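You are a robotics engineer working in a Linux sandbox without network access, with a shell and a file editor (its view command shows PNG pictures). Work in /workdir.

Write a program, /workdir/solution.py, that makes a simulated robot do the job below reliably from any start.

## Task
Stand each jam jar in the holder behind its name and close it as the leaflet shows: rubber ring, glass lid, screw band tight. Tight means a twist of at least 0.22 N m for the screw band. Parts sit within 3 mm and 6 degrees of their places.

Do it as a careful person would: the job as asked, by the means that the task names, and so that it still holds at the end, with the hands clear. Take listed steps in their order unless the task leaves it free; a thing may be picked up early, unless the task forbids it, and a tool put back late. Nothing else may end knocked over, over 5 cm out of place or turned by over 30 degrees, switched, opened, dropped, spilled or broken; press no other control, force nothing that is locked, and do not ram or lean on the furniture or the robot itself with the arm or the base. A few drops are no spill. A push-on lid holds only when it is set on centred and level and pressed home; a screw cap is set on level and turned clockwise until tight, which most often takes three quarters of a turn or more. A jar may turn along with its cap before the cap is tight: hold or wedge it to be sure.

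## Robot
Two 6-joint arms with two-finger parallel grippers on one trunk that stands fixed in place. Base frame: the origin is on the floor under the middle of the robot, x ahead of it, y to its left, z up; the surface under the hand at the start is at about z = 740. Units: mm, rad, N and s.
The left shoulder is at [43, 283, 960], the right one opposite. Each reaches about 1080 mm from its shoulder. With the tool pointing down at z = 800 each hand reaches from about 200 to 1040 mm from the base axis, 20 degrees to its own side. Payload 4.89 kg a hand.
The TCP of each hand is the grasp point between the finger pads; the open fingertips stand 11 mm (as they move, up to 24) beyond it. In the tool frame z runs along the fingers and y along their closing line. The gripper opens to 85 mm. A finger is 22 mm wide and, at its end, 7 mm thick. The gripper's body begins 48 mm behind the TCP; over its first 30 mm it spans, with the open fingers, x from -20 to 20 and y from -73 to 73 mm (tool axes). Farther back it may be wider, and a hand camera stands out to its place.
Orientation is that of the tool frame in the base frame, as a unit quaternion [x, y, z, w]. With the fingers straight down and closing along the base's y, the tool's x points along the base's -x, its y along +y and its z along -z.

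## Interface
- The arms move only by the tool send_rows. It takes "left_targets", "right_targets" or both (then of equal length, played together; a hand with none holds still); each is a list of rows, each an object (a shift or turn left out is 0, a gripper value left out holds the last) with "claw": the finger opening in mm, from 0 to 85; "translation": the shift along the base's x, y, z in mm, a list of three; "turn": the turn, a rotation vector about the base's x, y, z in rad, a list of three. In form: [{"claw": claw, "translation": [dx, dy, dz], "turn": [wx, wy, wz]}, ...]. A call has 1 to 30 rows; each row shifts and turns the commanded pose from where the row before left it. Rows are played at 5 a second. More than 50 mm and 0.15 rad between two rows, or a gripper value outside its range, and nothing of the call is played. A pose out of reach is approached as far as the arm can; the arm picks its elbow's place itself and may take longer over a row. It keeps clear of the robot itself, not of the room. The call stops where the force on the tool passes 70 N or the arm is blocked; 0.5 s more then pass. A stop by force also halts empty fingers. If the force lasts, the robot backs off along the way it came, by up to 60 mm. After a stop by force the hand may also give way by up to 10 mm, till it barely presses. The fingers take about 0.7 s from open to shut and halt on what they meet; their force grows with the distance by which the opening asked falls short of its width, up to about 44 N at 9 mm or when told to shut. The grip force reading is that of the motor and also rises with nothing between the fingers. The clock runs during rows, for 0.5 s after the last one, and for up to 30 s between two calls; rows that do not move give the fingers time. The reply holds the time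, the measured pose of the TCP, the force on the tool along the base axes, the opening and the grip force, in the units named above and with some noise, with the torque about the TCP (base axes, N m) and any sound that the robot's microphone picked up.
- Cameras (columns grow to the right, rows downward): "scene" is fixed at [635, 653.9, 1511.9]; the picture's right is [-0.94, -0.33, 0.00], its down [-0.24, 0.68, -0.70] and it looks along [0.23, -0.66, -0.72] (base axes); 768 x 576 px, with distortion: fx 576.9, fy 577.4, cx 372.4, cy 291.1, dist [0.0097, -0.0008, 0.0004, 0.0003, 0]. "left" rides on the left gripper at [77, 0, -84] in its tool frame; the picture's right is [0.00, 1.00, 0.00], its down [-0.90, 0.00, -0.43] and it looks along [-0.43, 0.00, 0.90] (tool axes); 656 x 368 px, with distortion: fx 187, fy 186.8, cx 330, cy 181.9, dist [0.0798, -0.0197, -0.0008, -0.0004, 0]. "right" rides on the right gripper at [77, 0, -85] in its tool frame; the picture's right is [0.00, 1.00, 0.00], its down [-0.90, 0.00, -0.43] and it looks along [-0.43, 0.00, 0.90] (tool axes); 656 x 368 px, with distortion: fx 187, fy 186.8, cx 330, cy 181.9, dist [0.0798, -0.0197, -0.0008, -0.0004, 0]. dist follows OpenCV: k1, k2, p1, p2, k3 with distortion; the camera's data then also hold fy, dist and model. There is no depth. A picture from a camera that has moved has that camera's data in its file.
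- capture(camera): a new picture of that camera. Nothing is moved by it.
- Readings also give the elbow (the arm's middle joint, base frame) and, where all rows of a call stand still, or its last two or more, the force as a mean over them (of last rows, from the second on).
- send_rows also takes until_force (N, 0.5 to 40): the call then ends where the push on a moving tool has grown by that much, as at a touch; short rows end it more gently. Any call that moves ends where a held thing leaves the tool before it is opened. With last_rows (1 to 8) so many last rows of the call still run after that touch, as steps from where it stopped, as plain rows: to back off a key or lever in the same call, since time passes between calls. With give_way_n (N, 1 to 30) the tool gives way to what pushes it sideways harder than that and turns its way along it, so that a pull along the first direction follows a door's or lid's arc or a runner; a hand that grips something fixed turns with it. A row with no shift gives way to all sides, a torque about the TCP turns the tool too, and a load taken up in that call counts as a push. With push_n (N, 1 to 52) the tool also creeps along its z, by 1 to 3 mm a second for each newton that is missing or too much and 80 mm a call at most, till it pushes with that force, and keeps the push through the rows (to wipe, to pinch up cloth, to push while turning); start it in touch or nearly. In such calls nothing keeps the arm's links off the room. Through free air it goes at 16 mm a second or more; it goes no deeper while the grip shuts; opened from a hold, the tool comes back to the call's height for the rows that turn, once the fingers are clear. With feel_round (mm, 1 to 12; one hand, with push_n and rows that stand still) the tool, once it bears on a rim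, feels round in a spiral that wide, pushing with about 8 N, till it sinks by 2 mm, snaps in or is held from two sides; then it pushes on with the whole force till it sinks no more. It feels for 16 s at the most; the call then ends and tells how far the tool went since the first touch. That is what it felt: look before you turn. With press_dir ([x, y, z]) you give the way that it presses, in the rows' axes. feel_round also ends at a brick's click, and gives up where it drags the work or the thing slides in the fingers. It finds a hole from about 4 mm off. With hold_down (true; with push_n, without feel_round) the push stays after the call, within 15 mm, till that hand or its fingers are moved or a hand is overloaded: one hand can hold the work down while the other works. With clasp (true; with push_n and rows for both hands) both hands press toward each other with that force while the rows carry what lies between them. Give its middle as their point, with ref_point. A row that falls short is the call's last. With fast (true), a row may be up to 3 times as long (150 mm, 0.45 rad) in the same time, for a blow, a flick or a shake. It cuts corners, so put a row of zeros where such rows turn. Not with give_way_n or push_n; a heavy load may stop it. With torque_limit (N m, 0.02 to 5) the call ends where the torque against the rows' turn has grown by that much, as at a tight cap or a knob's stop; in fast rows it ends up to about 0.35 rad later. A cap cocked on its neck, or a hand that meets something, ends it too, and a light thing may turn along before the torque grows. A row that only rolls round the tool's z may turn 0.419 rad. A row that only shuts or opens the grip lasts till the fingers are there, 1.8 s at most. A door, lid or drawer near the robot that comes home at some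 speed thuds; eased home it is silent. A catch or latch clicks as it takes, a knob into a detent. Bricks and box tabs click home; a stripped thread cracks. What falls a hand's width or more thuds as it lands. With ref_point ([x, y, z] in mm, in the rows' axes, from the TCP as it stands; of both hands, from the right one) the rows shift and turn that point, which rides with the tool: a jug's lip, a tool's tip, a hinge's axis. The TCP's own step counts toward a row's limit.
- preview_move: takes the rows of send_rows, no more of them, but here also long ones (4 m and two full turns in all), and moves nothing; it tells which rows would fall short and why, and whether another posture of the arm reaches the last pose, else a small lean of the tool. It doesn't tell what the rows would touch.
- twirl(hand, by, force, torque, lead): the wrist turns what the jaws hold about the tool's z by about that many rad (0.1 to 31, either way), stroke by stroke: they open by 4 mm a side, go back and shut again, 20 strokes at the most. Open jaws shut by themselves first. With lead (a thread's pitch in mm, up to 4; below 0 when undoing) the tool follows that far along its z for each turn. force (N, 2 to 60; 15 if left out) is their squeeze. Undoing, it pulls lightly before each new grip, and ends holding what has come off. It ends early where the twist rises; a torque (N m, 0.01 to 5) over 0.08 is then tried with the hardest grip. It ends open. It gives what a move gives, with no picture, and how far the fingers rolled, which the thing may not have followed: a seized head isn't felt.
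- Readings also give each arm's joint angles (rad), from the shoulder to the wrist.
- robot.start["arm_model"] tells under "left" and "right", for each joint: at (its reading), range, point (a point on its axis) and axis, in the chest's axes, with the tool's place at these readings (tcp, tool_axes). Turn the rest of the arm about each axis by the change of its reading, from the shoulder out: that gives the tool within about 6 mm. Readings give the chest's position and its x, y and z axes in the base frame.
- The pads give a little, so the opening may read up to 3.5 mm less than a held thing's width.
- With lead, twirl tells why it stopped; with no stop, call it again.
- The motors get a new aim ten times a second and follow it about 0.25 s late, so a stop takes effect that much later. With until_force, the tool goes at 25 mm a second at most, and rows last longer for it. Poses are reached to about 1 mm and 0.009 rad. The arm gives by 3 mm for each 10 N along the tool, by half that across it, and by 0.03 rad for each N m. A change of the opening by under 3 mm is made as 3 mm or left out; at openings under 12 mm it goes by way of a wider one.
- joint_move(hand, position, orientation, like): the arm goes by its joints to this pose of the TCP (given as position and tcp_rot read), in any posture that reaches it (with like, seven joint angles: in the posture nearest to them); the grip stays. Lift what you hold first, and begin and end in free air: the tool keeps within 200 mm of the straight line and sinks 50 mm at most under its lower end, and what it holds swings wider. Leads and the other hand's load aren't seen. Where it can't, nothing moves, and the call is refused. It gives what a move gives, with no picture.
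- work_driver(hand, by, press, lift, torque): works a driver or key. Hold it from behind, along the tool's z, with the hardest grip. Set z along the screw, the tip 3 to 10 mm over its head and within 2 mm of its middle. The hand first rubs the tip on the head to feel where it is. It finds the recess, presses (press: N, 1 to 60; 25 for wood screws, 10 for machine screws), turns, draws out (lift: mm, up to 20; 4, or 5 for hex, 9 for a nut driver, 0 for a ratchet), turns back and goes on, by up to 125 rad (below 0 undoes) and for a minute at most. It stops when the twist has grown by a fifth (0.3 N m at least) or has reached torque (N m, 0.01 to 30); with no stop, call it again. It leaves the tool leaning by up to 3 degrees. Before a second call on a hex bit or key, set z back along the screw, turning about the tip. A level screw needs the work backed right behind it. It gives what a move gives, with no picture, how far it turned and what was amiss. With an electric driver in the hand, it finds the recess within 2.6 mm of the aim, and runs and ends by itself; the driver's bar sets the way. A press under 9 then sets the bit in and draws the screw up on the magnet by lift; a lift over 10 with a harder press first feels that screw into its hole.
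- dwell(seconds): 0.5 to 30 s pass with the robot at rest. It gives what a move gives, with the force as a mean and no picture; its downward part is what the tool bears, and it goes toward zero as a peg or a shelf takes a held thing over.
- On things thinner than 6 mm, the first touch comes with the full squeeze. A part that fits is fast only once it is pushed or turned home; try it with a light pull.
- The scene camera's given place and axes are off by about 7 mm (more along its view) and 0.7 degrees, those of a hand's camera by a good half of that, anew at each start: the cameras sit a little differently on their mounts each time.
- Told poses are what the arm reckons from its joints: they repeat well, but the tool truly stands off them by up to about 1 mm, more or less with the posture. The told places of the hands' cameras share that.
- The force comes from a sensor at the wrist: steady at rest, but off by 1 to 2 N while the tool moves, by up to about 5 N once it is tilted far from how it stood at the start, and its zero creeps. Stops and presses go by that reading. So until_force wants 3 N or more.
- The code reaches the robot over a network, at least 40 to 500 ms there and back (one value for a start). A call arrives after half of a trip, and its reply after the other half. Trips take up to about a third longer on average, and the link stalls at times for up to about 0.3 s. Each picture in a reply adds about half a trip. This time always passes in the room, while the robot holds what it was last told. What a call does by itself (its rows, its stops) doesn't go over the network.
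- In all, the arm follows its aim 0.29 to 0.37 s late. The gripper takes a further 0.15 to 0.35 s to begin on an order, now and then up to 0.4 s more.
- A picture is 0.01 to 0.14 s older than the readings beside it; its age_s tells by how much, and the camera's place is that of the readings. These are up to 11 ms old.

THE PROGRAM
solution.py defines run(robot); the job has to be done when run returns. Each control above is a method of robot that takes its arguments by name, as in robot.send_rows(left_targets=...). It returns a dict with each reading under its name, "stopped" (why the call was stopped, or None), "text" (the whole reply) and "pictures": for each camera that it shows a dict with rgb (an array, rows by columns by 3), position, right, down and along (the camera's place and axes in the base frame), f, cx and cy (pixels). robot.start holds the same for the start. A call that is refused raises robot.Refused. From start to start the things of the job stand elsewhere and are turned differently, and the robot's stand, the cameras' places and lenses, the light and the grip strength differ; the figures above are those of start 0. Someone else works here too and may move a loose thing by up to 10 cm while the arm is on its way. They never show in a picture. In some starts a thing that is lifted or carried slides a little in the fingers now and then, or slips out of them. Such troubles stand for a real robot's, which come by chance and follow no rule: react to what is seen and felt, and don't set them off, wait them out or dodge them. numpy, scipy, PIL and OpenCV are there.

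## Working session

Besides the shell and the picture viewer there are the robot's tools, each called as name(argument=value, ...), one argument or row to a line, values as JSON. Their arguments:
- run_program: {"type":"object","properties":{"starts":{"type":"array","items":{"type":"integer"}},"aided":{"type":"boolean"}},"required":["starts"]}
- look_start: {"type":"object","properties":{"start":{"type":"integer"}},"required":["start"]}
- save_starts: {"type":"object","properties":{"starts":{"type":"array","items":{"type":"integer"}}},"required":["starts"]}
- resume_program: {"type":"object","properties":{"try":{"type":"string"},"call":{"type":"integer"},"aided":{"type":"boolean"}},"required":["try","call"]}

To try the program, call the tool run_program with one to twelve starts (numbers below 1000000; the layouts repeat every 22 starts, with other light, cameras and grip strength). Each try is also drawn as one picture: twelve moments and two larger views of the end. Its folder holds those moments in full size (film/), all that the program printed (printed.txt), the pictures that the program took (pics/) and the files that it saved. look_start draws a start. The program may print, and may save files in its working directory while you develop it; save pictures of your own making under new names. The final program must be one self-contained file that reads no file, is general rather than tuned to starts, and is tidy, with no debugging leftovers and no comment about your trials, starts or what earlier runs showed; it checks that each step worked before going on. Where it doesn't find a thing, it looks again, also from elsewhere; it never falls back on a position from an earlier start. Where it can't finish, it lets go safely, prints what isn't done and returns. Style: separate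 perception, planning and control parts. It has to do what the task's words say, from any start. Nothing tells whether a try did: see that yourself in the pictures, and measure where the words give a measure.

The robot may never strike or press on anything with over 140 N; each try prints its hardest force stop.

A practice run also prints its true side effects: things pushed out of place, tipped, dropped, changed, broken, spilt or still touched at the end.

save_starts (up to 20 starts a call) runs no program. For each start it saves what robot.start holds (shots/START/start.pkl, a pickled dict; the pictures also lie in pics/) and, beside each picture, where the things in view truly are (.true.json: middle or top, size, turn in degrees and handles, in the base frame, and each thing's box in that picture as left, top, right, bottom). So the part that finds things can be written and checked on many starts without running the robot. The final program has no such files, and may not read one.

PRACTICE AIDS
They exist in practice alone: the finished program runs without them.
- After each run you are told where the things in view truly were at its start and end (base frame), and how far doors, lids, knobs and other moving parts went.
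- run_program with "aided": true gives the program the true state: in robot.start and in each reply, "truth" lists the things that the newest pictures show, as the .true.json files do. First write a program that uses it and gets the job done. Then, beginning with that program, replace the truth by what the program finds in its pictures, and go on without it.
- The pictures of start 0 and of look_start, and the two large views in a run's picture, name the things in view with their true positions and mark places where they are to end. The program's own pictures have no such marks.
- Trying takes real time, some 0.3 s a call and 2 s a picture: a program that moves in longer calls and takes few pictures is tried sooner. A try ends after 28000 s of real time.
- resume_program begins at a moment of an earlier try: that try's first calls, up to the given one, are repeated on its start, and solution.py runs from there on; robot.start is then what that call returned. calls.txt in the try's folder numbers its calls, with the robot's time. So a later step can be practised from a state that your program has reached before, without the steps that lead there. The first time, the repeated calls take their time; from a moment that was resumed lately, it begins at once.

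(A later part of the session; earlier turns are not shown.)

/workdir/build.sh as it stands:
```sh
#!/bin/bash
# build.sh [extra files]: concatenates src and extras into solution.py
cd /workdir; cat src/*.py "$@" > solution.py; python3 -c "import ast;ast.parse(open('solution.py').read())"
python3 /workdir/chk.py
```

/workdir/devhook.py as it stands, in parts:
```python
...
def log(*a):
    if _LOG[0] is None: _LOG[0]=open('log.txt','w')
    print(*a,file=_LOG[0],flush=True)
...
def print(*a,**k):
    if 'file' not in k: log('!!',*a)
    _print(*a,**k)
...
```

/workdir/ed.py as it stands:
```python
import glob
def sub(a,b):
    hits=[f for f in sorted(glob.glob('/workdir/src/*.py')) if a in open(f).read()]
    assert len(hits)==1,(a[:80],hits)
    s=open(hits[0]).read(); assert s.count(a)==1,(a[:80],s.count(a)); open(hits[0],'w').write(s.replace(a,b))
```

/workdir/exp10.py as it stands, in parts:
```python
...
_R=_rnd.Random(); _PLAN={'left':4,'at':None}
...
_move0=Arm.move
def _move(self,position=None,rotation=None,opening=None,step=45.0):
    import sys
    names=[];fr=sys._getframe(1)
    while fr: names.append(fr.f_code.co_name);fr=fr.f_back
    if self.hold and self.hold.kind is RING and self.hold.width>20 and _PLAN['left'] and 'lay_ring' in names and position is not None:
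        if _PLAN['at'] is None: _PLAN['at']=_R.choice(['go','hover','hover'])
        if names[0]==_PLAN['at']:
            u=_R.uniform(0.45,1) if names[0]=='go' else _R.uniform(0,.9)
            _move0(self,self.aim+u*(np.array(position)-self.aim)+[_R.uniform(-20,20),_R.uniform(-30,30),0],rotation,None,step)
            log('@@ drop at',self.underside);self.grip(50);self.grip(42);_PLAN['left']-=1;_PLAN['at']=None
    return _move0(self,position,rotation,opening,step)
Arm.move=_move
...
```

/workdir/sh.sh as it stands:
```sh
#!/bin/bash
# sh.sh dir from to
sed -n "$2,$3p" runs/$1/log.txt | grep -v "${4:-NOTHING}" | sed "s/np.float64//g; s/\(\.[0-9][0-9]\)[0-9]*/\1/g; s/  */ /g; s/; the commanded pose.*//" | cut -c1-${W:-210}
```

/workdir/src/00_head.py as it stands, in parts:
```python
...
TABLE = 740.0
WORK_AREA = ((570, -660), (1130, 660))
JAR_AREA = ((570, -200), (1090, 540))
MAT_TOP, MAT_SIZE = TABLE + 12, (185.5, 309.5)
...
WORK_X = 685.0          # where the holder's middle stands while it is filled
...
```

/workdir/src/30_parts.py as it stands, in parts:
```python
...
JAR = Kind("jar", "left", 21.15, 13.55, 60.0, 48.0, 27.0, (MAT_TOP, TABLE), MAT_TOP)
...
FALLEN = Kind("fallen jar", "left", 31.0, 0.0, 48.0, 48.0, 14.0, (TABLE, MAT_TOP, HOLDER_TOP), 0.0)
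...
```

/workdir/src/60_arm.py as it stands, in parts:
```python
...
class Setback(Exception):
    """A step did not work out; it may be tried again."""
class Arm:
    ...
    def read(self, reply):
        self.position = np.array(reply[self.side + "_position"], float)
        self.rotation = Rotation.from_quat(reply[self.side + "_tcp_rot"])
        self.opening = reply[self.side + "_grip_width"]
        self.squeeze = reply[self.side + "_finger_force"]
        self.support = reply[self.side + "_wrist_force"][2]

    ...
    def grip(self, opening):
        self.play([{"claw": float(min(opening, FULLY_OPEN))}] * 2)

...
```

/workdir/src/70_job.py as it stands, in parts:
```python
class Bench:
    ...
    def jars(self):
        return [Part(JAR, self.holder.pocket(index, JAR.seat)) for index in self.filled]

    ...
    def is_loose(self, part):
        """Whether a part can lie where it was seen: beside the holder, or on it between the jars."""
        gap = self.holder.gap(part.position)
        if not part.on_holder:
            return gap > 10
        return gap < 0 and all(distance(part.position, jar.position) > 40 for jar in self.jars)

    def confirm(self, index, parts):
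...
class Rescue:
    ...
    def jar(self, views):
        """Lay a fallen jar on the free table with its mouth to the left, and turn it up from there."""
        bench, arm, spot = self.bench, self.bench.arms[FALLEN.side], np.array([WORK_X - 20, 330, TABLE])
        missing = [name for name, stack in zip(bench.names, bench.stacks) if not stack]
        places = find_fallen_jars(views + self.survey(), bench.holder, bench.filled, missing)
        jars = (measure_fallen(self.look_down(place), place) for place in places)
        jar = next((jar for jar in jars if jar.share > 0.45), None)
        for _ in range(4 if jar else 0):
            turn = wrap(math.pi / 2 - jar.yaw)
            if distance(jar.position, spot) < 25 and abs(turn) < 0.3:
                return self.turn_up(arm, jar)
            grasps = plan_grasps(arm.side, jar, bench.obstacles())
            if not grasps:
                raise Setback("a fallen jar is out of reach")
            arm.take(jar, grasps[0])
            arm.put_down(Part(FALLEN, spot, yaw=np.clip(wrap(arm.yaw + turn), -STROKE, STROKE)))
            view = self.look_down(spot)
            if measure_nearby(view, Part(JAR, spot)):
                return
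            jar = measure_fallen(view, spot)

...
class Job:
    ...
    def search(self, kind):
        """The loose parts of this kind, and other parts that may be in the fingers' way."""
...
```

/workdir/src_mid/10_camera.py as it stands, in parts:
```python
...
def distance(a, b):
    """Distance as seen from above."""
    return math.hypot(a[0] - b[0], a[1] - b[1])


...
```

```bash
cd /workdir; for s in 120 121 122 123 124 125; do echo "== $s"; grep "@@\|find_fallen\|measure_fallen" runs/035_start$s/log.txt | head -14 | sed "s/array//g; s/  */ /g; s/\.0,/,/g" | cut -c1-170; done
```

```text
== 120
@@ drop at [844.4 146.8 899.3]
@@ drop at [853.5 163.1 889.6]
 = find_fallen_jars [([770., 100., 740.]), ([834., 172., 740.]), ([ 938., -164., 740.])] true [([770, 108, 764.0], 90, -94.0), ([834, 173, 789.0], 14, -29.0)]
 = measure_fallen [770. 108. 764.] 0.56 y85 true [([770, 108, 764.0], 90, -94.0), ([834, 173, 789.0], 14, -29.0)]
 = measure_fallen [665. 332. 764.] 0.60 y90 true [([665, 330, 764.0], 90, -89.0), ([834, 173, 789.0], 14, -29.0)]
 = find_fallen_jars [([838., 172., 740.]), ([ 938., -164., 740.]), ([818., 376., 740.])] true [([834, 173, 789.0], 14, -29.0)]
 = measure_fallen [832. 176. 764.] 0.48 y-20 true [([834, 173, 789.0], 14, -29.0)]
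@@ end [1, 1, 1, 1]
== 121
@@ drop at [847.8 304.2 899.7]
 = find_fallen_jars [([854., 292., 740.]), ([838., 408., 740.]), ([814., 168., 740.])] true [([861, 297, 782.0], 78, -108.0)]
 = measure_fallen [862. 300. 764.] 0.55 y65 true [([861, 297, 782.0], 78, -108.0)]
 = measure_fallen [671. 330. 764.] 0.51 y90 true [([670, 330, 764.0], 90, 89.0)]
@@ drop at [680.1 230.5 900.4]
 = find_fallen_jars [([766., 252., 740.]), ([838., 408., 740.]), ([830., 328., 740.])] true [([775, 241, 778.0], 66, -130.0)]
 = measure_fallen [770. 242. 764.] 0.50 y-40 true [([775, 241, 778.0], 66, -130.0)]
 = measure_fallen [661. 346. 764.] 0.59 y95 true [([661, 345, 764.0], 90, 4.0)]
@@ end [1, 1, 1, 1]
== 122
@@ drop at [862.8 299.2 899.3]
@@ drop at [831.7 195.6 899.5]
 = find_fallen_jars [([714., 204., 740.]), ([ 894., -164., 740.]), ([874., 260., 740.])] true [([877, 253, 776.0], 90, -13.0), ([721, 194, 764.0], 90, -155.0)]
 = measure_fallen [720. 192. 764.] 0.62 y-65 true [([877, 253, 776.0], 90, -13.0), ([721, 194, 764.0], 90, -155.0)]
 = measure_fallen [667. 332. 764.] 0.53 y25 true [([877, 253, 776.0], 90, -13.0), ([665, 331, 764.0], 90, -65.0)]
 = measure_fallen [665. 330. 764.] 0.58 y90 true [([877, 253, 776.0], 90, -13.0), ([665, 327, 764.0], 90, 0.0)]
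 = find_fallen_jars [([874., 260., 740.]), ([698., 44., 740.]), ([826., 160., 740.])] true [([877, 253, 776.0], 90, -13.0)]
 = measure_fallen [878. 248. 764.] 0.61 y-100 true [([877, 253, 776.0], 90, -13.0)]
 = measure_fallen [667. 330. 764.] 0.54 y25 true [([665, 328, 764.0], 90, 115.0)]
 = measure_fallen [665. 328. 764.] 0.60 y90 true [([665, 327, 764.0], 90, 180.0)]
@@ end [1, 1, 1, 1]
== 123
@@ drop at [773.4 181.3 899.9]
 = find_fallen_jars [([866., 212., 740.]), ([ 938., -164., 740.]), ([646., -48., 740.])] true [([871, 207, 780.0], 106, -118.0)]
 = measure_fallen [872. 204. 776.] 0.54 y-25 true [([871, 207, 780.0], 106, -118.0)]
 = measure_fallen [665. 324. 764.] 0.54 y90 true [([666, 321, 764.0], 90, -1.0)]
@@ drop at [676.1 230. 900.2]
 = find_fallen_jars [([674., 196., 740.]), ([ 938., -164., 740.]), ([646., -48., 740.])] true [([680, 196, 764.0], 90, 76.0)]
 = measure_fallen [682. 196. 764.] 0.48 y-15 true [([680, 196, 764.0], 90, 76.0)]
 = measure_fallen [665. 330. 764.] 0.57 y90 true [([665, 329, 764.0], 90, -180.0)]
@@ end [1, 1, 1, 1]
== 124
@@ drop at [785.2 253.7 901.4]
 = find_fallen_jars [([822., 392., 740.]), ([830., 312., 740.]), ([846., 152., 740.])] true [([567, 218, 764.0], 90, -163.0)]
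 = measure_fallen [814. 398. 764.] 0.30 y-175 true [([567, 218, 764.0], 90, -163.0)]
 = measure_fallen [828. 306. 776.] 0.25 y-175 true [([567, 218, 764.0], 90, -163.0)]
 = measure_fallen [844. 148. 776.] 0.27 y-175 true [([567, 218, 764.0], 90, -163.0)]
 = find_fallen_jars [([822., 392., 740.]), ([830., 312., 740.]), ([846., 152., 740.])] true [([567, 218, 764.0], 90, -163.0)]
 = measure_fallen [826. 398. 764.] 0.30 y5 true [([567, 218, 764.0], 90, -163.0)]
 = measure_fallen [826. 298. 794.] 0.25 y-75 true [([567, 218, 764.0], 90, -163.0)]
 = measure_fallen [844. 146. 776.] 0.29 y-175 true [([567, 218, 764.0], 90, -163.0)]
 = find_fallen_jars [([822., 392., 740.]), ([830., 312., 740.]), ([846., 152., 740.])] true [([567, 218, 764.0], 90, -163.0)]
 = measure_fallen [826. 398. 764.] 0.32 y5 true [([567, 218, 764.0], 90, -163.0)]
 = measure_fallen [838. 304. 764.] 0.25 y-20 true [([567, 218, 764.0], 90, -163.0)]
 = measure_fallen [846. 168. 794.] 0.27 y5 true [([567, 218, 764.0], 90, -163.0)]
 = find_fallen_jars [([822., 392., 740.]), ([830., 312., 740.]), ([846., 152., 740.])] true [([567, 218, 764.0], 90, -163.0)]
== 125
@@ drop at [735.9 193. 900.8]
@@ drop at [684.7 193.4 900.7]
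 = find_fallen_jars [([746., 168., 740.]), ([726., 348., 740.]), ([ 914., -148., 740.])] true [([729, 352, 764.0], 90, -78.0), ([750, 170, 764.0], 90, 16.0)]
 = measure_fallen [752. 170. 764.] 0.64 y15 true [([729, 352, 764.0], 90, -78.0), ([750, 170, 764.0], 90, 16.0)]
 = measure_fallen [665. 330. 764.] 0.71 y90 true [([736, 354, 764.0], 90, -74.0), ([665, 328, 764.0], 90, 92.0)]
 = find_fallen_jars [([666., 324., 740.]), ([734., 352., 740.]), ([ 914., -148., 740.])] true [([736, 354, 764.0], 90, -74.0), ([665, 328, 764.0], 90, 92.0)]
 = measure_fallen [666. 330. 764.] 0.62 y90 true [([736, 354, 764.0], 90, -74.0), ([665, 328, 764.0], 90, 92.0)]
 = find_fallen_jars [([666., 324., 740.]), ([734., 352., 740.]), ([ 914., -148., 740.])] true [([736, 354, 764.0], 90, -74.0), ([665, 328, 764.0], 90, 92.0)]
 = measure_fallen [666. 330. 764.] 0.65 y90 true [([736, 354, 764.0], 90, -74.0), ([665, 328, 764.0], 90, 92.0)]
 = find_fallen_jars [([666., 324., 740.]), ([734., 352., 740.]), ([ 914., -148., 740.])] true [([736, 354, 764.0], 90, -73.0), ([665, 328, 764.0], 90, 92.0)]
 = measure_fallen [666. 330. 764.] 0.63 y90 true [([736, 354, 764.0], 90, -73.0), ([665, 328, 764.0], 90, 92.0)]
 = find_fallen_jars [([666., 324., 740.]), ([734., 352., 740.]), ([ 914., -148., 740.])] true [([737, 354, 764.0], 90, -73.0), ([665, 328, 764.0], 90, 92.0)]
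 = measure_fallen [666. 330. 764.] 0.62 y90 true [([737, 354, 764.0], 90, -73.0), ([665, 328, 764.0], 90, 92.0)]
 = find_fallen_jars [([666., 324., 740.]), ([734., 352., 740.]), ([ 914., -148., 740.])] true [([737, 354, 764.0], 90, -73.0), ([665, 328, 764.0], 90, 92.0)]
```

```bash
cd /workdir; n=$(grep -n "met something beside a fallen" runs/035_start125/log.txt | head -1 | cut -d: -f1); W=200 ./sh.sh 035_start125 $((n-8)) $((n+4)); n=$(grep -n "turn_up" runs/035_start122/log.txt | head -1 | cut -d: -f1); ./sh.sh 035_start122 $((n-2)) $((n+14))
```

```text
#204 t340.9 l move<rise<go [664.7, 330.0, 859.4] [90.6, 0.0, 0.0] F [0.8, 0.0, -0.4] Mz -0.02 w 59.7 0.0 
#205 t344.4 l move<go<look_down [742.3, 329.9, 851.5] [-0.0, 0.1, -0.1] F [-0.3, 0.3, 0.2] Mz -0.03 w 85.3 0.2 
#206 pic left look<look_down<jar
 = find_parts jar 
 = measure_fallen [665. 330. 764.] 0.71 y90 true [([736.0, 354.0, 764.0], 90, -74.0), ([665.0, 328.0, 764.0], 90, 92.0)]
#207 t349.3 l move<turn_up<jar [665.3, 334.9, 851.3] [89.8, -0.0, -0.3] F [-0.1, 0.1, -0.3] Mz -0.02 w 68.4 0.0 
#208 t351.9 l move<turn_up<jar [664.9, 334.2, 834.5] [90.1, 55.0, -0.1] F [-0.8, 0.5, -2.5] Mz 0.07 w 68.4 0.0 
#209 t354.6 l feel<turn_up<jar [664.8, 334.0, 797.3] [89.8, 55.0, -0.2] F [-1.1, 0.9, -2.1] Mz 0.09 w 68.4 0.2 stopped in row 11 (left hand): TOUCH
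!! Setback: the fingers met something beside a fallen jar.
#210 t355.7 l grip<free_hands<fill [664.9, 334.0, 797.4] [90.1, 55.0, -0.1] F [-0.9, 1.0, -1.8] Mz 0.07 w 68.4 0.1 
#211 t357.4 l move<rise<free_hands [665.1, 334.3, 857.1] [90.1, 55.0, -0.1] F [-0.9, 0.3, -2.9] Mz 0.1 w 68.4 0.1 
#212 t362.4 l move<go<search [901.0, 270.2, 949.8] [-0.1, 0.1, 0.2] F [-0.3, -0.3, 0.8] Mz -0.04 w 85.3 0.1 
#213 pic left look<search<fetch
 = find_parts jar 
 = measure_fallen [665. 330. 764.] 0.58 y90 true [([877.0, 253.0, 776.0], 90, -13.0), ([665.0, 327.0, 764.0], 90, 0.0)]
#214 t363.1 l move<turn_up<jar [665.2, 334.6, 851.6] [89.8, -0.0, -0.2] F [0.7, -0.1, -1.0] Mz 0.01 w 68.4 0.0 
#215 t365.6 l move<turn_up<jar [665.1, 334.3, 833.9] [90.0, 54.9, 0.2] F [2.3, 0.0, 1.7] Mz -0.16 w 68.4 0.0 
#216 t369.2 l feel<turn_up<jar [664.8, 334.0, 773.7] [90.0, 54.9, 0.2] F [2.7, -0.2, 1.1] Mz -0.2 w 68.4 0.0 
#217 t371.6 l grip<turn_up<jar [664.8, 334.0, 774.0] [89.8, 54.9, 0.1] F [2.2, -0.3, 1.6] Mz -0.17 w 48.0 38.7 
#218 t373.5 l move<turn_up<jar [664.9, 334.5, 818.8] [89.8, 54.9, 0.1] F [2.2, 0.2, -0.6] Mz -0.16 w 48.0 38.1 
#219 t375.3 l move<rise<put_down [664.6, 334.1, 872.6] [90.0, 54.9, 0.2] F [2.3, -0.2, -0.7] Mz -0.17 w 48.0 37.9 
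#220 t378.8 l move<hover<put_down [665.1, 320.1, 873.1] [90.2, -34.5, -0.4] F [-0.5, -0.6, -2.6] Mz -0.07 w 48.0 37.9 
#221 t381.3 l move<settle<hover [665.3, 320.3, 789.7] [90.1, -35.1, -0.0] F [-0.5, -0.4, -2.3] Mz -0.04 w 48.0 38.3 
#222 t382.5 l move<settle<hover [665.2, 320.2, 790.5] [90.1, -35.1, -0.0] F [-0.5, 0.1, -2.2] Mz -0.04 w 48.0 37.5 
#223 t385.0 l feel<put_down<turn_up [665.0, 319.9, 777.1] [90.1, -35.1, -0.1] F [-1.5, -0.4, -0.5] Mz -0.11 w 48.0 37.7 stopped in row 10 (left hand): TOUCH
#224 t386.6 l grip<release<put_down [665.0, 319.9, 777.1] [90.1, -35.1, -0.1] F [-0.8, -0.5, -1.0] Mz -0.08 w 59.1 0.1 
!! Setback: no jar lay ready to be taken.
#225 t387.7 l grip<free_hands<fill [665.0, 319.9, 777.1] [90.1, -35.1, -0.1] F [-1.0, -0.2, -0.9] Mz -0.09 w 59.1 0.1 
#226 t389.6 l move<rise<free_hands [664.5, 319.7, 859.1] [90.1, -35.1, -0.1] F [-0.4, -0.1, -1.2] Mz -0.06 w 59.1 0.0 
#227 t394.0 l move<go<search [900.0, 269.9, 949.5] [0.0, 0.1, 0.0] F [-0.2, 0.5, -0.6] Mz -0.01 w 85.2 0.1 
```

```bash
cd /workdir; python3 - <<'E'
from ed import sub
sub('JAR_AREA = ((570, -200), (1090, 540))','JAR_AREA = ((530, -130), (1090, 540))')
sub('jar.share > 0.45), None)','jar.share > 0.4), None)')
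sub('''        bench, arm, spot = self.bench, self.bench.arms[FALLEN.side], np.array([WORK_X - 20, 330, TABLE])
''','''        bench, arm = self.bench, self.bench.arms[FALLEN.side]
        spot = np.array([WORK_X - 20, 330 + 130 * (self.rounds % 2), TABLE])
        self.rounds += 1
''')
sub('''        if not part.on_holder:
            return gap > 10
        return gap < 0 and all(distance(part.position, jar.position) > 40 for jar in self.jars)
''','''        if gap < 0 and (part.on_holder or part.kind is JAR):
            return all(distance(part.position, jar.position) > 40 for jar in self.jars)
        return gap > 10 and not part.on_holder
''')
sub('beside the holder, or on it between the jars.','beside the holder, or on it clear of the jars.')
s=open('exp10.py').read()
a=s.index("        if _PLAN['at'] is None");b=s.index("    return _move0")
s=s[:a]+'''        if names[0]=='hover':
            a=_R.uniform(0,6.28);r=_R.uniform(30,100)
            _move0(self,np.array(position)+[r*math.cos(a),r*math.sin(a),0],rotation,None,step)
            log('@@ drop at',self.underside);self.grip(50);self.grip(42);_PLAN['left']-=1
            raise Setback('dropped')
'''+s[b:]
open('exp10.py','w').write(s)
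E
grep -h "^!! Setback" runs/0{27,34}_*/log.txt | sort | uniq -c | sort -rn | head -30; ./build.sh exp10.py devhook.py
```

```text
     42 !! Setback: a rubber ring slipped out of the fingers.
     19 !! Setback: the right camera's pictures of the holder do not agree.
     16 !! Setback: no rubber ring was found.
     14 !! Setback: the place for a part was not seen.
      9 !! Setback: a band did not go over its lid.
      8 !! Setback: the fingers met something beside a screw band.
      8 !! Setback: the fingers met something beside a jar.
      8 !! Setback: a rubber ring cannot be taken where it was seen.
      7 !! Setback: no jar was found.
      7 !! Setback: a glass lid did not go down to its seat.
      6 !! Setback: the holder was not found.
      6 !! Setback: the fingers met something beside the holder.
      4 !! Setback: the fingers did not meet the jar's rim.
      3 !! Setback: a rubber ring slid in the fingers.
      3 !! Setback: a jar cannot be taken where it was seen.
      3 !! Setback: a band did not get tight.
      2 !! Setback: the left camera's pictures of the holder do not agree.
      2 !! Setback: a screw band cannot be taken where it was seen.
      2 !! Setback: a leaning rubber ring has to be laid flat first.
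      1 !! Setback: the rubber ring for gooseberry is no longer in its place.
      1 !! Setback: the pocket for gooseberry now holds jar.
      1 !! Setback: the pocket for apricot now holds jar.
      1 !! Setback: the left hand did not arrive (stopped in row 8 (left hand): the held thing left the tool; the commanded pose is now the measured one).
      1 !! Setback: the left hand did not arrive (stopped in row 7 (left hand): the held thing left the tool; the commanded pose is now the measured one).
      1 !! Setback: a jar did not go down to its seat.
arity self.bench.tight.add(index) 1723
arity inspected.add(level) 1778
attr part.sum 278
```

run_program(
  starts=[126,127,128,129,130,131],
  aided=true,
)

```text
start 126: the program ran to its end; ended at 2218 s after 1270 calls; force stops 0; side effects: jam ring3 on the floor; picture: runs/036_start126/film.png
truly, at the start (base frame, mm): marble jar holder middle [915.0, -10.0, 755.0], turned -85.0 degrees; strawberry jam jar middle [907.0, 231.0, 783.0], turned -90.0 degrees; apricot jam jar middle [908.0, 151.0, 783.0], turned -90.0 degrees; plum jam jar middle [906.0, 391.0, 783.0], turned -90.0 degrees; gooseberry jam jar middle [907.0, 311.0, 783.0], turned -90.0 degrees; rubber ring middle [824.0, 391.0, 762.0], turned -90.0 degrees; rubber ring middle [825.0, 311.0, 762.0], turned -90.0 degrees; rubber ring middle [825.0, 231.0, 762.0], turned -90.0 degrees; rubber ring middle [826.0, 151.0, 762.0], turned -90.0 degrees; glass lid middle [819.0, -171.0, 753.0], turned -85.0 degrees; glass lid middle [826.0, -251.0, 753.0], turned -85.0 degrees; glass lid middle [833.0, -331.0, 753.0], turned -85.0 degrees; glass lid middle [840.0, -410.0, 753.0], turned -85.0 degrees; screw band middle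 [901.0, -156.0, 762.0], turned 180.0 degrees; screw band middle [907.0, -244.0, 762.0], turned -175.0 degrees; screw band middle [915.0, -323.0, 762.0], turned -175.0 degrees
truly, at the end (base frame, mm): marble jar holder middle [692.0, -2.0, 755.0], turned -85.0 degrees; strawberry jam jar middle [739.0, 43.0, 783.0], turned -84.0 degrees; apricot jam jar middle [745.0, -39.0, 783.0], turned -85.0 degrees; plum jam jar middle [659.0, 36.0, 783.0], turned -84.0 degrees; gooseberry jam jar middle [665.0, -45.0, 783.0], turned -85.0 degrees; rubber ring middle [665.0, -44.0, 814.0], turned 94.0 degrees; rubber ring middle [659.0, 36.0, 814.0], turned -91.0 degrees; rubber ring middle [746.0, -39.0, 814.0], turned 171.0 degrees; glass lid middle [819.0, -171.0, 753.0], turned -85.0 degrees; glass lid middle [826.0, -251.0, 753.0], turned -85.0 degrees; glass lid middle [833.0, -331.0, 753.0], turned -85.0 degrees; glass lid middle [840.0, -410.0, 753.0], turned -85.0 degrees; screw band middle [901.0, -156.0, 762.0], turned 180.0 degrees; screw band middle [907.0, -244.0, 762.0], turned -175.0 degrees; screw band middle [915.0, -323.0, 762.0], turned -175.0 degrees; screw band middle [922.0, -403.0, 762.0], turned -175.0 degrees
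Setback: dropped.
Setback: dropped.
Setback: dropped.
Setback: dropped.
Setback: no rubber ring lay ready to be taken.
Setback: no rubber ring lay ready to be taken.
Setback: no rubber ring lay ready to be taken.
Setback: no rubber ring lay ready to be taken.
Setback: no rubber ring lay ready to be taken.
Setback: no rubber ring lay ready to be taken.
Setback: no rubber ring lay ready to be taken.
Setback: no rubber ring lay ready to be taken.
Setback: no rubber ring lay ready to be taken.
Setback: no rubber ring lay ready to be taken.
Setback: no rubber ring lay ready to be taken.
Setback: no rubber ring lay ready to be taken.
Setback: no rubber ring lay ready to be taken.

start 127: the program ran to its end; ended at 2400 s after 1274 calls; force stops 0; side effects: none; picture: runs/036_start127/film.png
truly, at the start (base frame, mm): marble jar holder middle [912.0, -56.0, 755.0], turned -89.0 degrees; strawberry jam jar middle [924.0, 176.0, 783.0], turned -86.0 degrees; apricot jam jar middle [941.0, 116.0, 783.0], turned -82.0 degrees; plum jam jar middle [912.0, 369.0, 783.0], turned 11.0 degrees; gooseberry jam jar middle [918.0, 274.0, 783.0], turned -82.0 degrees; rubber ring middle [825.0, 342.0, 762.0], turned -82.0 degrees; rubber ring middle [837.0, 263.0, 762.0], turned -82.0 degrees; rubber ring middle [849.0, 183.0, 762.0], turned -82.0 degrees; rubber ring middle [860.0, 104.0, 762.0], turned -82.0 degrees; glass lid middle [853.0, -203.0, 753.0], turned -88.0 degrees; glass lid middle [856.0, -283.0, 753.0], turned -88.0 degrees; glass lid middle [858.0, -363.0, 753.0], turned -88.0 degrees; glass lid middle [861.0, -443.0, 753.0], turned -88.0 degrees; screw band middle [935.0, -200.0, 762.0], turned -178.0 degrees; screw band middle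 [937.0, -280.0, 762.0], turned -178.0 degrees; screw band middle [940.0, -360.0, 762.0], turned -178.0 degrees
truly, at the end (base frame, mm): marble jar holder middle [697.0, -35.0, 755.0], turned -89.0 degrees; strawberry jam jar middle [747.0, 8.0, 783.0], turned -89.0 degrees; apricot jam jar middle [749.0, -75.0, 783.0], turned -89.0 degrees; plum jam jar middle [666.0, 6.0, 783.0], turned 91.0 degrees; gooseberry jam jar middle [667.0, -77.0, 783.0], turned -89.0 degrees; rubber ring middle [667.0, -77.0, 814.0], turned -127.0 degrees; rubber ring middle [747.0, 8.0, 814.0], turned -44.0 degrees; rubber ring middle [666.0, 6.0, 814.0], turned -105.0 degrees; rubber ring middle [749.0, -75.0, 814.0], turned -106.0 degrees; glass lid middle [853.0, -203.0, 753.0], turned -88.0 degrees; glass lid middle [856.0, -283.0, 753.0], turned -88.0 degrees; glass lid middle [858.0, -363.0, 753.0], turned -88.0 degrees; glass lid middle [861.0, -443.0, 753.0], turned -88.0 degrees; screw band middle [935.0, -200.0, 762.0], turned -178.0 degrees; screw band middle [937.0, -280.0, 762.0], turned -178.0 degrees; screw band middle [940.0, -360.0, 762.0], turned -178.0 degrees
Setback: dropped.
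Setback: dropped.
Setback: dropped.
Setback: dropped.
Setback: no rubber ring lay ready to be taken.
Setback: no rubber ring lay ready to be taken.
Setback: no rubber ring lay ready to be taken.
Setback: the fingers met something above a rubber ring.
Setback: the fingers met something above a rubber ring.
Setback: the fingers met something beside a rubber ring.
Setback: no rubber ring lay ready to be taken.
Setback: no rubber ring lay ready to be taken.
Setback: no rubber ring lay ready to be taken.
Setback: no rubber ring lay ready to be taken.
Setback: no rubber ring lay ready to be taken.
Setback: no rubber ring lay ready to be taken.
Setback: no rubber ring lay ready to be taken.
Setback: no rubber ring lay ready to be taken.
Setback: no rubber ring lay ready to be taken.

start 128: the program ran to its end; ended at 2063 s after 1061 calls; force stops 0; side effects: none; picture: runs/036_start128/film.png
truly, at the start (base frame, mm): marble jar holder middle [941.0, -20.0, 755.0], turned -86.0 degrees; strawberry jam jar middle [917.0, 239.0, 783.0], turned -85.0 degrees; apricot jam jar middle [925.0, 159.0, 783.0], turned -85.0 degrees; plum jam jar middle [888.0, 406.0, 783.0], turned -30.0 degrees; gooseberry jam jar middle [910.0, 318.0, 783.0], turned -85.0 degrees; rubber ring middle [821.0, 390.0, 762.0], turned -85.0 degrees; rubber ring middle [828.0, 310.0, 762.0], turned -85.0 degrees; rubber ring middle [836.0, 231.0, 762.0], turned -85.0 degrees; rubber ring middle [843.0, 151.0, 762.0], turned -85.0 degrees; glass lid middle [857.0, -165.0, 753.0], turned -90.0 degrees; glass lid middle [857.0, -245.0, 753.0], turned -90.0 degrees; glass lid middle [857.0, -325.0, 753.0], turned -90.0 degrees; glass lid middle [857.0, -405.0, 753.0],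 turned -90.0 degrees; screw band middle [939.0, -165.0, 762.0], turned 180.0 degrees; screw band middle [939.0, -245.0, 762.0], turned 180.0 degrees; screw band middle [939.0, -325.0, 762.0], turned 180.0 degrees
truly, at the end (base frame, mm): marble jar holder middle [699.0, 0.0, 755.0], turned -86.0 degrees; strawberry jam jar middle [746.0, 44.0, 783.0], turned -84.0 degrees; apricot jam jar middle [752.0, -38.0, 783.0], turned -86.0 degrees; plum jam jar middle [667.0, 40.0, 783.0], turned 94.0 degrees; gooseberry jam jar middle [672.0, -43.0, 783.0], turned -88.0 degrees; rubber ring middle [752.0, -38.0, 814.0], turned 96.0 degrees; rubber ring middle [667.0, 39.0, 814.0], turned -162.0 degrees; rubber ring middle [752.0, -38.0, 818.0], turned -148.0 degrees; rubber ring middle [672.0, -44.0, 814.0], turned 87.0 degrees; glass lid middle [857.0, -165.0, 753.0], turned -90.0 degrees; glass lid middle [857.0, -245.0, 753.0], turned -90.0 degrees; glass lid middle [857.0, -325.0, 753.0], turned -90.0 degrees; glass lid middle [857.0, -405.0, 753.0], turned -90.0 degrees; screw band middle [939.0, -165.0, 762.0], turned 180.0 degrees; screw band middle [939.0, -245.0, 762.0], turned 180.0 degrees; screw band middle [939.0, -325.0, 762.0], turned 180.0 degrees
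Setback: dropped.
Setback: dropped.
Setback: dropped.
Setback: dropped.
Setback: no rubber ring lay ready to be taken.
Setback: a rubber ring slipped out of the fingers.
Setback: a rubber ring slipped out of the fingers.
Setback: no rubber ring lay ready to be taken.
Setback: no rubber ring lay ready to be taken.
Setback: no rubber ring lay ready to be taken.
Setback: no rubber ring lay ready to be taken.
Setback: no rubber ring lay ready to be taken.
Setback: no rubber ring lay ready to be taken.
Setback: no rubber ring lay ready to be taken.
Setback: no rubber ring lay ready to be taken.
Setback: no rubber ring lay ready to be taken.
Setback: no rubber ring lay ready to be taken.

start 129: the program ran to its end; ended at 1344 s after 706 calls; force stops 0; side effects: none; picture: runs/036_start129/film.png
truly, at the start (base frame, mm): marble jar holder middle [890.0, -90.0, 755.0], turned -94.0 degrees; strawberry jam jar middle [937.0, 143.0, 783.0], turned -91.0 degrees; apricot jam jar middle [935.0, 63.0, 783.0], turned -91.0 degrees; plum jam jar middle [941.0, 302.0, 783.0], turned -91.0 degrees; gooseberry jam jar middle [939.0, 222.0, 783.0], turned -91.0 degrees; rubber ring middle [859.0, 304.0, 762.0], turned -91.0 degrees; rubber ring middle [857.0, 225.0, 762.0], turned -91.0 degrees; rubber ring middle [855.0, 145.0, 762.0], turned -91.0 degrees; rubber ring middle [853.0, 65.0, 762.0], turned -91.0 degrees; glass lid middle [840.0, -254.0, 753.0], turned -86.0 degrees; glass lid middle [845.0, -334.0, 753.0], turned -86.0 degrees; glass lid middle [851.0, -414.0, 753.0], turned -86.0 degrees; glass lid middle [856.0, -494.0, 753.0], turned -86.0 degrees; screw band middle [922.0, -249.0, 762.0], turned -176.0 degrees; screw band middle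 [927.0, -329.0, 762.0], turned -176.0 degrees; screw band middle [933.0, -408.0, 762.0], turned -176.0 degrees
truly, at the end (base frame, mm): marble jar holder middle [696.0, -55.0, 755.0], turned -94.0 degrees; strawberry jam jar middle [749.0, -18.0, 783.0], turned 86.0 degrees; apricot jam jar middle [743.0, -100.0, 783.0], turned -95.0 degrees; plum jam jar middle [668.0, -12.0, 783.0], turned -95.0 degrees; gooseberry jam jar middle [663.0, -95.0, 783.0], turned -94.0 degrees; rubber ring middle [668.0, -11.0, 814.0], turned -105.0 degrees; rubber ring middle [743.0, -101.0, 814.0], turned -111.0 degrees; rubber ring middle [663.0, -94.0, 814.0], turned -104.0 degrees; rubber ring middle [749.0, -17.0, 814.0], turned -107.0 degrees; glass lid middle [840.0, -254.0, 753.0], turned -86.0 degrees; glass lid middle [845.0, -334.0, 753.0], turned -86.0 degrees; glass lid middle [851.0, -414.0, 753.0], turned -86.0 degrees; glass lid middle [856.0, -494.0, 753.0], turned -86.0 degrees; screw band middle [922.0, -249.0, 762.0], turned -176.0 degrees; screw band middle [927.0, -329.0, 762.0], turned -176.0 degrees; screw band middle [933.0, -408.0, 762.0], turned -176.0 degrees
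Setback: the fingers met something beside a jar.
Setback: dropped.
Setback: dropped.
Setback: dropped.
Setback: dropped.
Setback: no rubber ring lay ready to be taken.
Setback: a rubber ring cannot be taken where it was seen.
Setback: a rubber ring cannot be taken where it was seen.
Setback: no rubber ring lay ready to be taken.
Setback: no rubber ring lay ready to be taken.
Setback: no rubber ring lay ready to be taken.

start 130: the program ran to its end; ended at 886 s after 564 calls; force stops 0; side effects: none; picture: runs/036_start130/film.png
truly, at the start (base frame, mm): marble jar holder middle [874.0, 78.0, 755.0], turned -92.0 degrees; strawberry jam jar middle [916.0, 315.0, 783.0], turned -98.0 degrees; apricot jam jar middle [905.0, 236.0, 783.0], turned -98.0 degrees; plum jam jar middle [931.0, 493.0, 783.0], turned -114.0 degrees; gooseberry jam jar middle [927.0, 395.0, 783.0], turned -98.0 degrees; rubber ring middle [857.0, 485.0, 762.0], turned -98.0 degrees; rubber ring middle [846.0, 406.0, 762.0], turned -98.0 degrees; rubber ring middle [835.0, 327.0, 762.0], turned -98.0 degrees; rubber ring middle [824.0, 247.0, 762.0], turned -98.0 degrees; glass lid middle [857.0, -65.0, 753.0], turned -90.0 degrees; glass lid middle [857.0, -145.0, 753.0], turned -90.0 degrees; glass lid middle [857.0, -225.0, 753.0], turned -90.0 degrees; glass lid middle [857.0, -305.0, 753.0], turned -90.0 degrees; screw band middle [939.0, -65.0, 762.0], turned 180.0 degrees; screw band middle [939.0, -145.0, 762.0], turned 180.0 degrees; screw band middle [939.0, -225.0, 762.0], turned 180.0 degrees
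truly, at the end (base frame, mm): marble jar holder middle [696.0, 59.0, 755.0], turned -92.0 degrees; strawberry jam jar middle [748.0, 98.0, 783.0], turned -93.0 degrees; apricot jam jar middle [744.0, 16.0, 783.0], turned -92.0 degrees; plum jam jar middle [668.0, 101.0, 783.0], turned -91.0 degrees; gooseberry jam jar middle [664.0, 19.0, 783.0], turned -92.0 degrees; rubber ring middle [668.0, 101.0, 814.0], turned -143.0 degrees; rubber ring middle [745.0, 17.0, 814.0], turned -107.0 degrees; rubber ring middle [748.0, 97.0, 814.0], turned -179.0 degrees; rubber ring middle [663.0, 19.0, 814.0], turned -100.0 degrees; glass lid middle [857.0, -65.0, 753.0], turned -90.0 degrees; glass lid middle [857.0, -145.0, 753.0], turned -90.0 degrees; glass lid middle [857.0, -225.0, 753.0], turned -90.0 degrees; glass lid middle [857.0, -305.0, 753.0], turned -90.0 degrees; screw band middle [939.0, -65.0, 762.0], turned 180.0 degrees; screw band middle [939.0, -145.0, 762.0], turned 180.0 degrees; screw band middle [939.0, -225.0, 762.0], turned 180.0 degrees
Setback: dropped.
Setback: dropped.
Setback: dropped.
Setback: dropped.
Setback: no rubber ring lay ready to be taken.
Setback: no rubber ring lay ready to be taken.

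start 131: the program ran to its end; ended at 1958 s after 1046 calls; force stops 0; side effects: none; picture: runs/036_start131/film.png
truly, at the start (base frame, mm): marble jar holder middle [876.0, 26.0, 755.0], turned -93.0 degrees; strawberry jam jar middle [939.0, 285.0, 783.0], turned -83.0 degrees; apricot jam jar middle [948.0, 205.0, 783.0], turned -83.0 degrees; plum jam jar middle [921.0, 444.0, 783.0], turned -83.0 degrees; gooseberry jam jar middle [930.0, 364.0, 783.0], turned -83.0 degrees; rubber ring middle [839.0, 434.0, 762.0], turned -83.0 degrees; rubber ring middle [849.0, 355.0, 762.0], turned -83.0 degrees; rubber ring middle [858.0, 275.0, 762.0], turned -83.0 degrees; rubber ring middle [867.0, 196.0, 762.0], turned -83.0 degrees; glass lid middle [857.0, -115.0, 753.0], turned -90.0 degrees; glass lid middle [857.0, -195.0, 753.0], turned -90.0 degrees; glass lid middle [857.0, -275.0, 753.0], turned -90.0 degrees; glass lid middle [857.0, -355.0, 753.0], turned -90.0 degrees; screw band middle [939.0, -115.0, 762.0], turned 180.0 degrees; screw band middle [939.0, -195.0, 762.0], turned 180.0 degrees; screw band middle [939.0, -275.0, 762.0], turned 180.0 degrees
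truly, at the end (base frame, mm): marble jar holder middle [697.0, 12.0, 755.0], turned -93.0 degrees; strawberry jam jar middle [749.0, 51.0, 783.0], turned -92.0 degrees; apricot jam jar middle [746.0, -30.0, 783.0], turned -93.0 degrees; plum jam jar middle [670.0, 55.0, 783.0], turned -93.0 degrees; gooseberry jam jar middle [665.0, -27.0, 783.0], turned -95.0 degrees; rubber ring middle [746.0, -31.0, 814.0], turned -61.0 degrees; rubber ring middle [666.0, -27.0, 814.0], turned -78.0 degrees; rubber ring middle [750.0, 51.0, 814.0], turned 131.0 degrees; rubber ring middle [670.0, 55.0, 814.0], turned 96.0 degrees; glass lid middle [857.0, -115.0, 753.0], turned -90.0 degrees; glass lid middle [857.0, -195.0, 753.0], turned -90.0 degrees; glass lid middle [857.0, -275.0, 753.0], turned -90.0 degrees; glass lid middle [857.0, -355.0, 753.0], turned -90.0 degrees; screw band middle [939.0, -115.0, 762.0], turned 180.0 degrees; screw band middle [939.0, -195.0, 762.0], turned 180.0 degrees; screw band middle [939.0, -275.0, 762.0], turned 180.0 degrees
Setback: the fingers missed the holder's pockets.
Setback: dropped.
Setback: dropped.
Setback: dropped.
Setback: dropped.
Setback: no rubber ring lay ready to be taken.
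Setback: no rubber ring lay ready to be taken.
Setback: no rubber ring lay ready to be taken.
Setback: no rubber ring lay ready to be taken.
Setback: no rubber ring lay ready to be taken.
Setback: no rubber ring lay ready to be taken.
Setback: no rubber ring lay ready to be taken.
Setback: no rubber ring lay ready to be taken.
Setback: no rubber ring lay ready to be taken.
Setback: no rubber ring lay ready to be taken.
```

```bash
cd /workdir; cat > rs.py <<'E'
import sys,re
# compact trace of ring rescue
for d in sys.argv[1:]:
    print('==',d);last=None;acts=[]
    for i,l in enumerate(open(f'runs/{d}/log.txt'),1):
        l=re.sub(r'\s+',' ',l).replace('.0,',',').replace('.0]',']').replace('.0)',')').replace('. ',' ').replace('.]',']').replace('[ ','[')
        if '@@' in l: print(i,l[:200])
        elif '= find_stray' in l:
            a,t=l.split('true ');a=a.split('rings ')[1].split('|')
            if t!=last: print(i,'  T',t);last=t
            print(i,'    ',' |'.join(a[:4 if 'survey' in prev else 1]))
        elif ' pic ' in l: prev=l
        elif 'feel<ring' in l: m=re.search(r' (\w) feel\S* (\[.*?\]) (\[.*?\])',l);print(i,'      feel',m[1],m[2],m[3].split(',')[0],'TOUCH' in l)
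        elif 'grip<take<ring' in l: print(i,'      TAKE',re.search(r'\[.*?\] \[.*?\]',l)[0],re.search(r' w \S+',l)[0])
        elif l.startswith('!!') and 'ready' not in l and 'dropped' not in l: print(i,l[:100])
E
python3 rs.py 036_start126 | head -90
```

```text
== 036_start126
246 @@ drop at [657.66 1.62 846.47] 
279 @@ drop at [635.26 -37.44 846.74] 
319 @@ drop at [692.26 -103.02 845.41] 
349 @@ drop at [739.89 9.52 845.51] 
410   T [([655, -13, 788], 124, 71), ([693, -101, 757], 48, -85), ([736, -8, 790], 116, 65), ([-1141, -17, 21], 90, -39)] 
410      [654 -12 786] 0.64 y291 s60  | [694 -100 758] 0.61 y106 s45  | [738 -8 790] 0.55 y285 s75  | [682 0 790] 0.34 y144 s90 
421      [656 -12 784] 0.82 y283 s60 
423       feel r [617.2, -9.1, 796.3] [-85.2 False
424       feel r [669.7, -6, 797.2] [-85.1 False
425       feel r [676.4, -5.3, 797] [-85.2 False
426       feel r [662.6, -6.6, 796.4] [-85.2 False
521   T [([693, -101, 757], 48, -85), ([741, -7, 790], 116, 91), ([-1141, -17, 21], 90, -39)] 
521      [694 -100 758] 0.63 y106 s45  | [742 -8 786] 0.57 y274 s60  | [710 0 786] 0.34 y240 s60  | [682 -104 790] 0.31 y291 s60 
532      [694 -102 756] 0.90 y92 s52 
534       feel r [654.7, -104.7, 767.6] [-84.9 False
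535       feel r [707.9, -102.1, 767.8] [-84.9 False
536       feel r [714.2, -101.4, 767.5] [-84.9 False
537       feel r [700.1, -102, 767.4] [-84.9 False
628   T [([740, -7, 790], 116, 88), ([-1141, -17, 21], 90, -39)] 
628      [742 -8 786] 0.56 y274 s60  | [710 0 786] 0.32 y240 s60  | [702 40 786] 0.29 y0 s60  | [738 -32 806] 0.25 y0 s15 
639      [742 -6 786] 0.86 y280 s68 
641       feel r [778.4, 6.3, 796.7] [-84.9 False
642       feel r [729.1, 3.5, 796.7] [-84.9 False
643       feel r [723.4, 3.1, 797.5] [-84.9 False
644       feel r [736.5, 3.9, 796.2] [-84.9 False
742   T [([-1141, -17, 21], 90, -39)] 
742      [702 40 786] 0.28 y0 s60  | [678 64 790] 0.23 y223 s60  | [662 568 762] 0.22 y257 s60  | [714 68 786] 0.22 y326 s60 
754      [700 44 786] 0.42 y0 s75 
756       feel l [703.6, 6.3, 796.8] [4.9 False
757       feel l [701.1, 59.4, 796.8] [4.9 False
758       feel l [700.3, 65.7, 796.8] [4.9 False
759       feel l [701.8, 51.4, 796.4] [4.9 False
809      [702 40 786] 0.29 y0 s60  | [662 568 770] 0.24 y296 s45  | [678 68 786] 0.24 y223 s60  | [746 36 794] 0.22 y318 s45 
821      [700 36 790] 0.40 y8 s75 
832      
843      [688 50 790] 0.30 y191 s75 
854      [706 32 786] 0.39 y176 s90 
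903      [702 40 786] 0.28 y0 s60  | [662 552 798] 0.27 y275 s45  | [666 572 762] 0.23 y240 s60  | [678 68 786] 0.23 y223 s60 
915      [700 44 786] 0.43 y0 s75 
917       feel l [697, 82.1, 796.8] [4.9 False
918       feel l [700.2, 29.3, 796.9] [4.9 False
919       feel l [700.5, 22.7, 796.8] [4.9 False
920       feel l [699.4, 37.2, 797.4] [5 False
970      [702 40 786] 0.27 y0 s60  | [662 564 774] 0.25 y240 s60  | [682 68 786] 0.22 y206 s60  | [714 68 786] 0.22 y326 s60 
982      [700 44 786] 0.37 y0 s75 
993      
1004      [710 44 786] 0.30 y15 s75 
1015      [700 50 786] 0.38 y0 s68 
1064      [702 40 786] 0.28 y0 s60  | [666 568 766] 0.24 y240 s60  | [682 68 786] 0.23 y206 s60  | [662 552 798] 0.22 y275 s45 
1076      [700 42 786] 0.40 y0 s75 
1087      
1098      [688 50 790] 0.31 y191 s75 
1109      
1158      [702 40 786] 0.29 y0 s60  | [662 556 786] 0.23 y240 s60  | [678 64 790] 0.23 y223 s60  | [714 68 786] 0.23 y326 s60 
1170      [700 44 786] 0.40 y0 s75 
1181      
1192      [688 50 790] 0.30 y191 s75 
1203      [700 50 786] 0.36 y0 s68 
1252      [702 40 786] 0.29 y0 s60  | [682 64 786] 0.23 y206 s60  | [662 568 762] 0.22 y255 s75  | [746 36 794] 0.22 y318 s45 
1264      [700 38 786] 0.40 y0 s75 
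1275      [688 50 790] 0.32 y191 s75 
1286      
1297      [704 42 786] 0.46 y176 s90 
1299       feel l [694.7, 79.5, 797.1] [4.8 False
1300       feel l [697.8, 26.6, 797] [4.8 False
1301       feel l [698, 19.7, 797] [4.8 False
1302       feel l [696.7, 34.3, 797.5] [4.8 False
1352      [702 40 786] 0.29 y0 s60  | [662 556 790] 0.23 y275 s45  | [678 68 786] 0.22 y223 s60  | [714 68 786] 0.22 y326 s60 
1364      [700 46 788] 0.36 y191 s75 
1375      
1386      [688 50 790] 0.30 y191 s75 
1397      [694 38 790] 0.36 y176 s90 
1446      [702 40 786] 0.29 y0 s60  | [678 64 790] 0.23 y223 s60  | [666 564 786] 0.23 y274 s60  | [746 36 794] 0.22 y318 s45 
1458      [700 44 786] 0.40 y0 s75 
1460       feel l [696.5, 81.9, 797.4] [4.5 False
1461       feel l [699.5, 28.4, 797.4] [4.5 False
1462       feel l [699.8, 22.3, 797.2] [4.5 False
1463       feel l [698.5, 36.9, 797.6] [4.5 False
1513      [702 40 786] 0.27 y0 s60  | [666 560 790] 0.24 y274 s60  | [678 68 786] 0.23 y223 s60  | [714 68 786] 0.22 y326 s60 
1525      [700 38 786] 0.36 y0 s75 
1536      
1547      [710 36 786] 0.31 y162 s90 
1558      [702 40 786] 0.35 y198 s90 
1578 @@ end [2, 2, 2, 1] [([665, -44, 814], 180), ([659, 36, 814], 0), ([746, -39, 814], 180), ([-1141, -17, 21], 90)] 
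```

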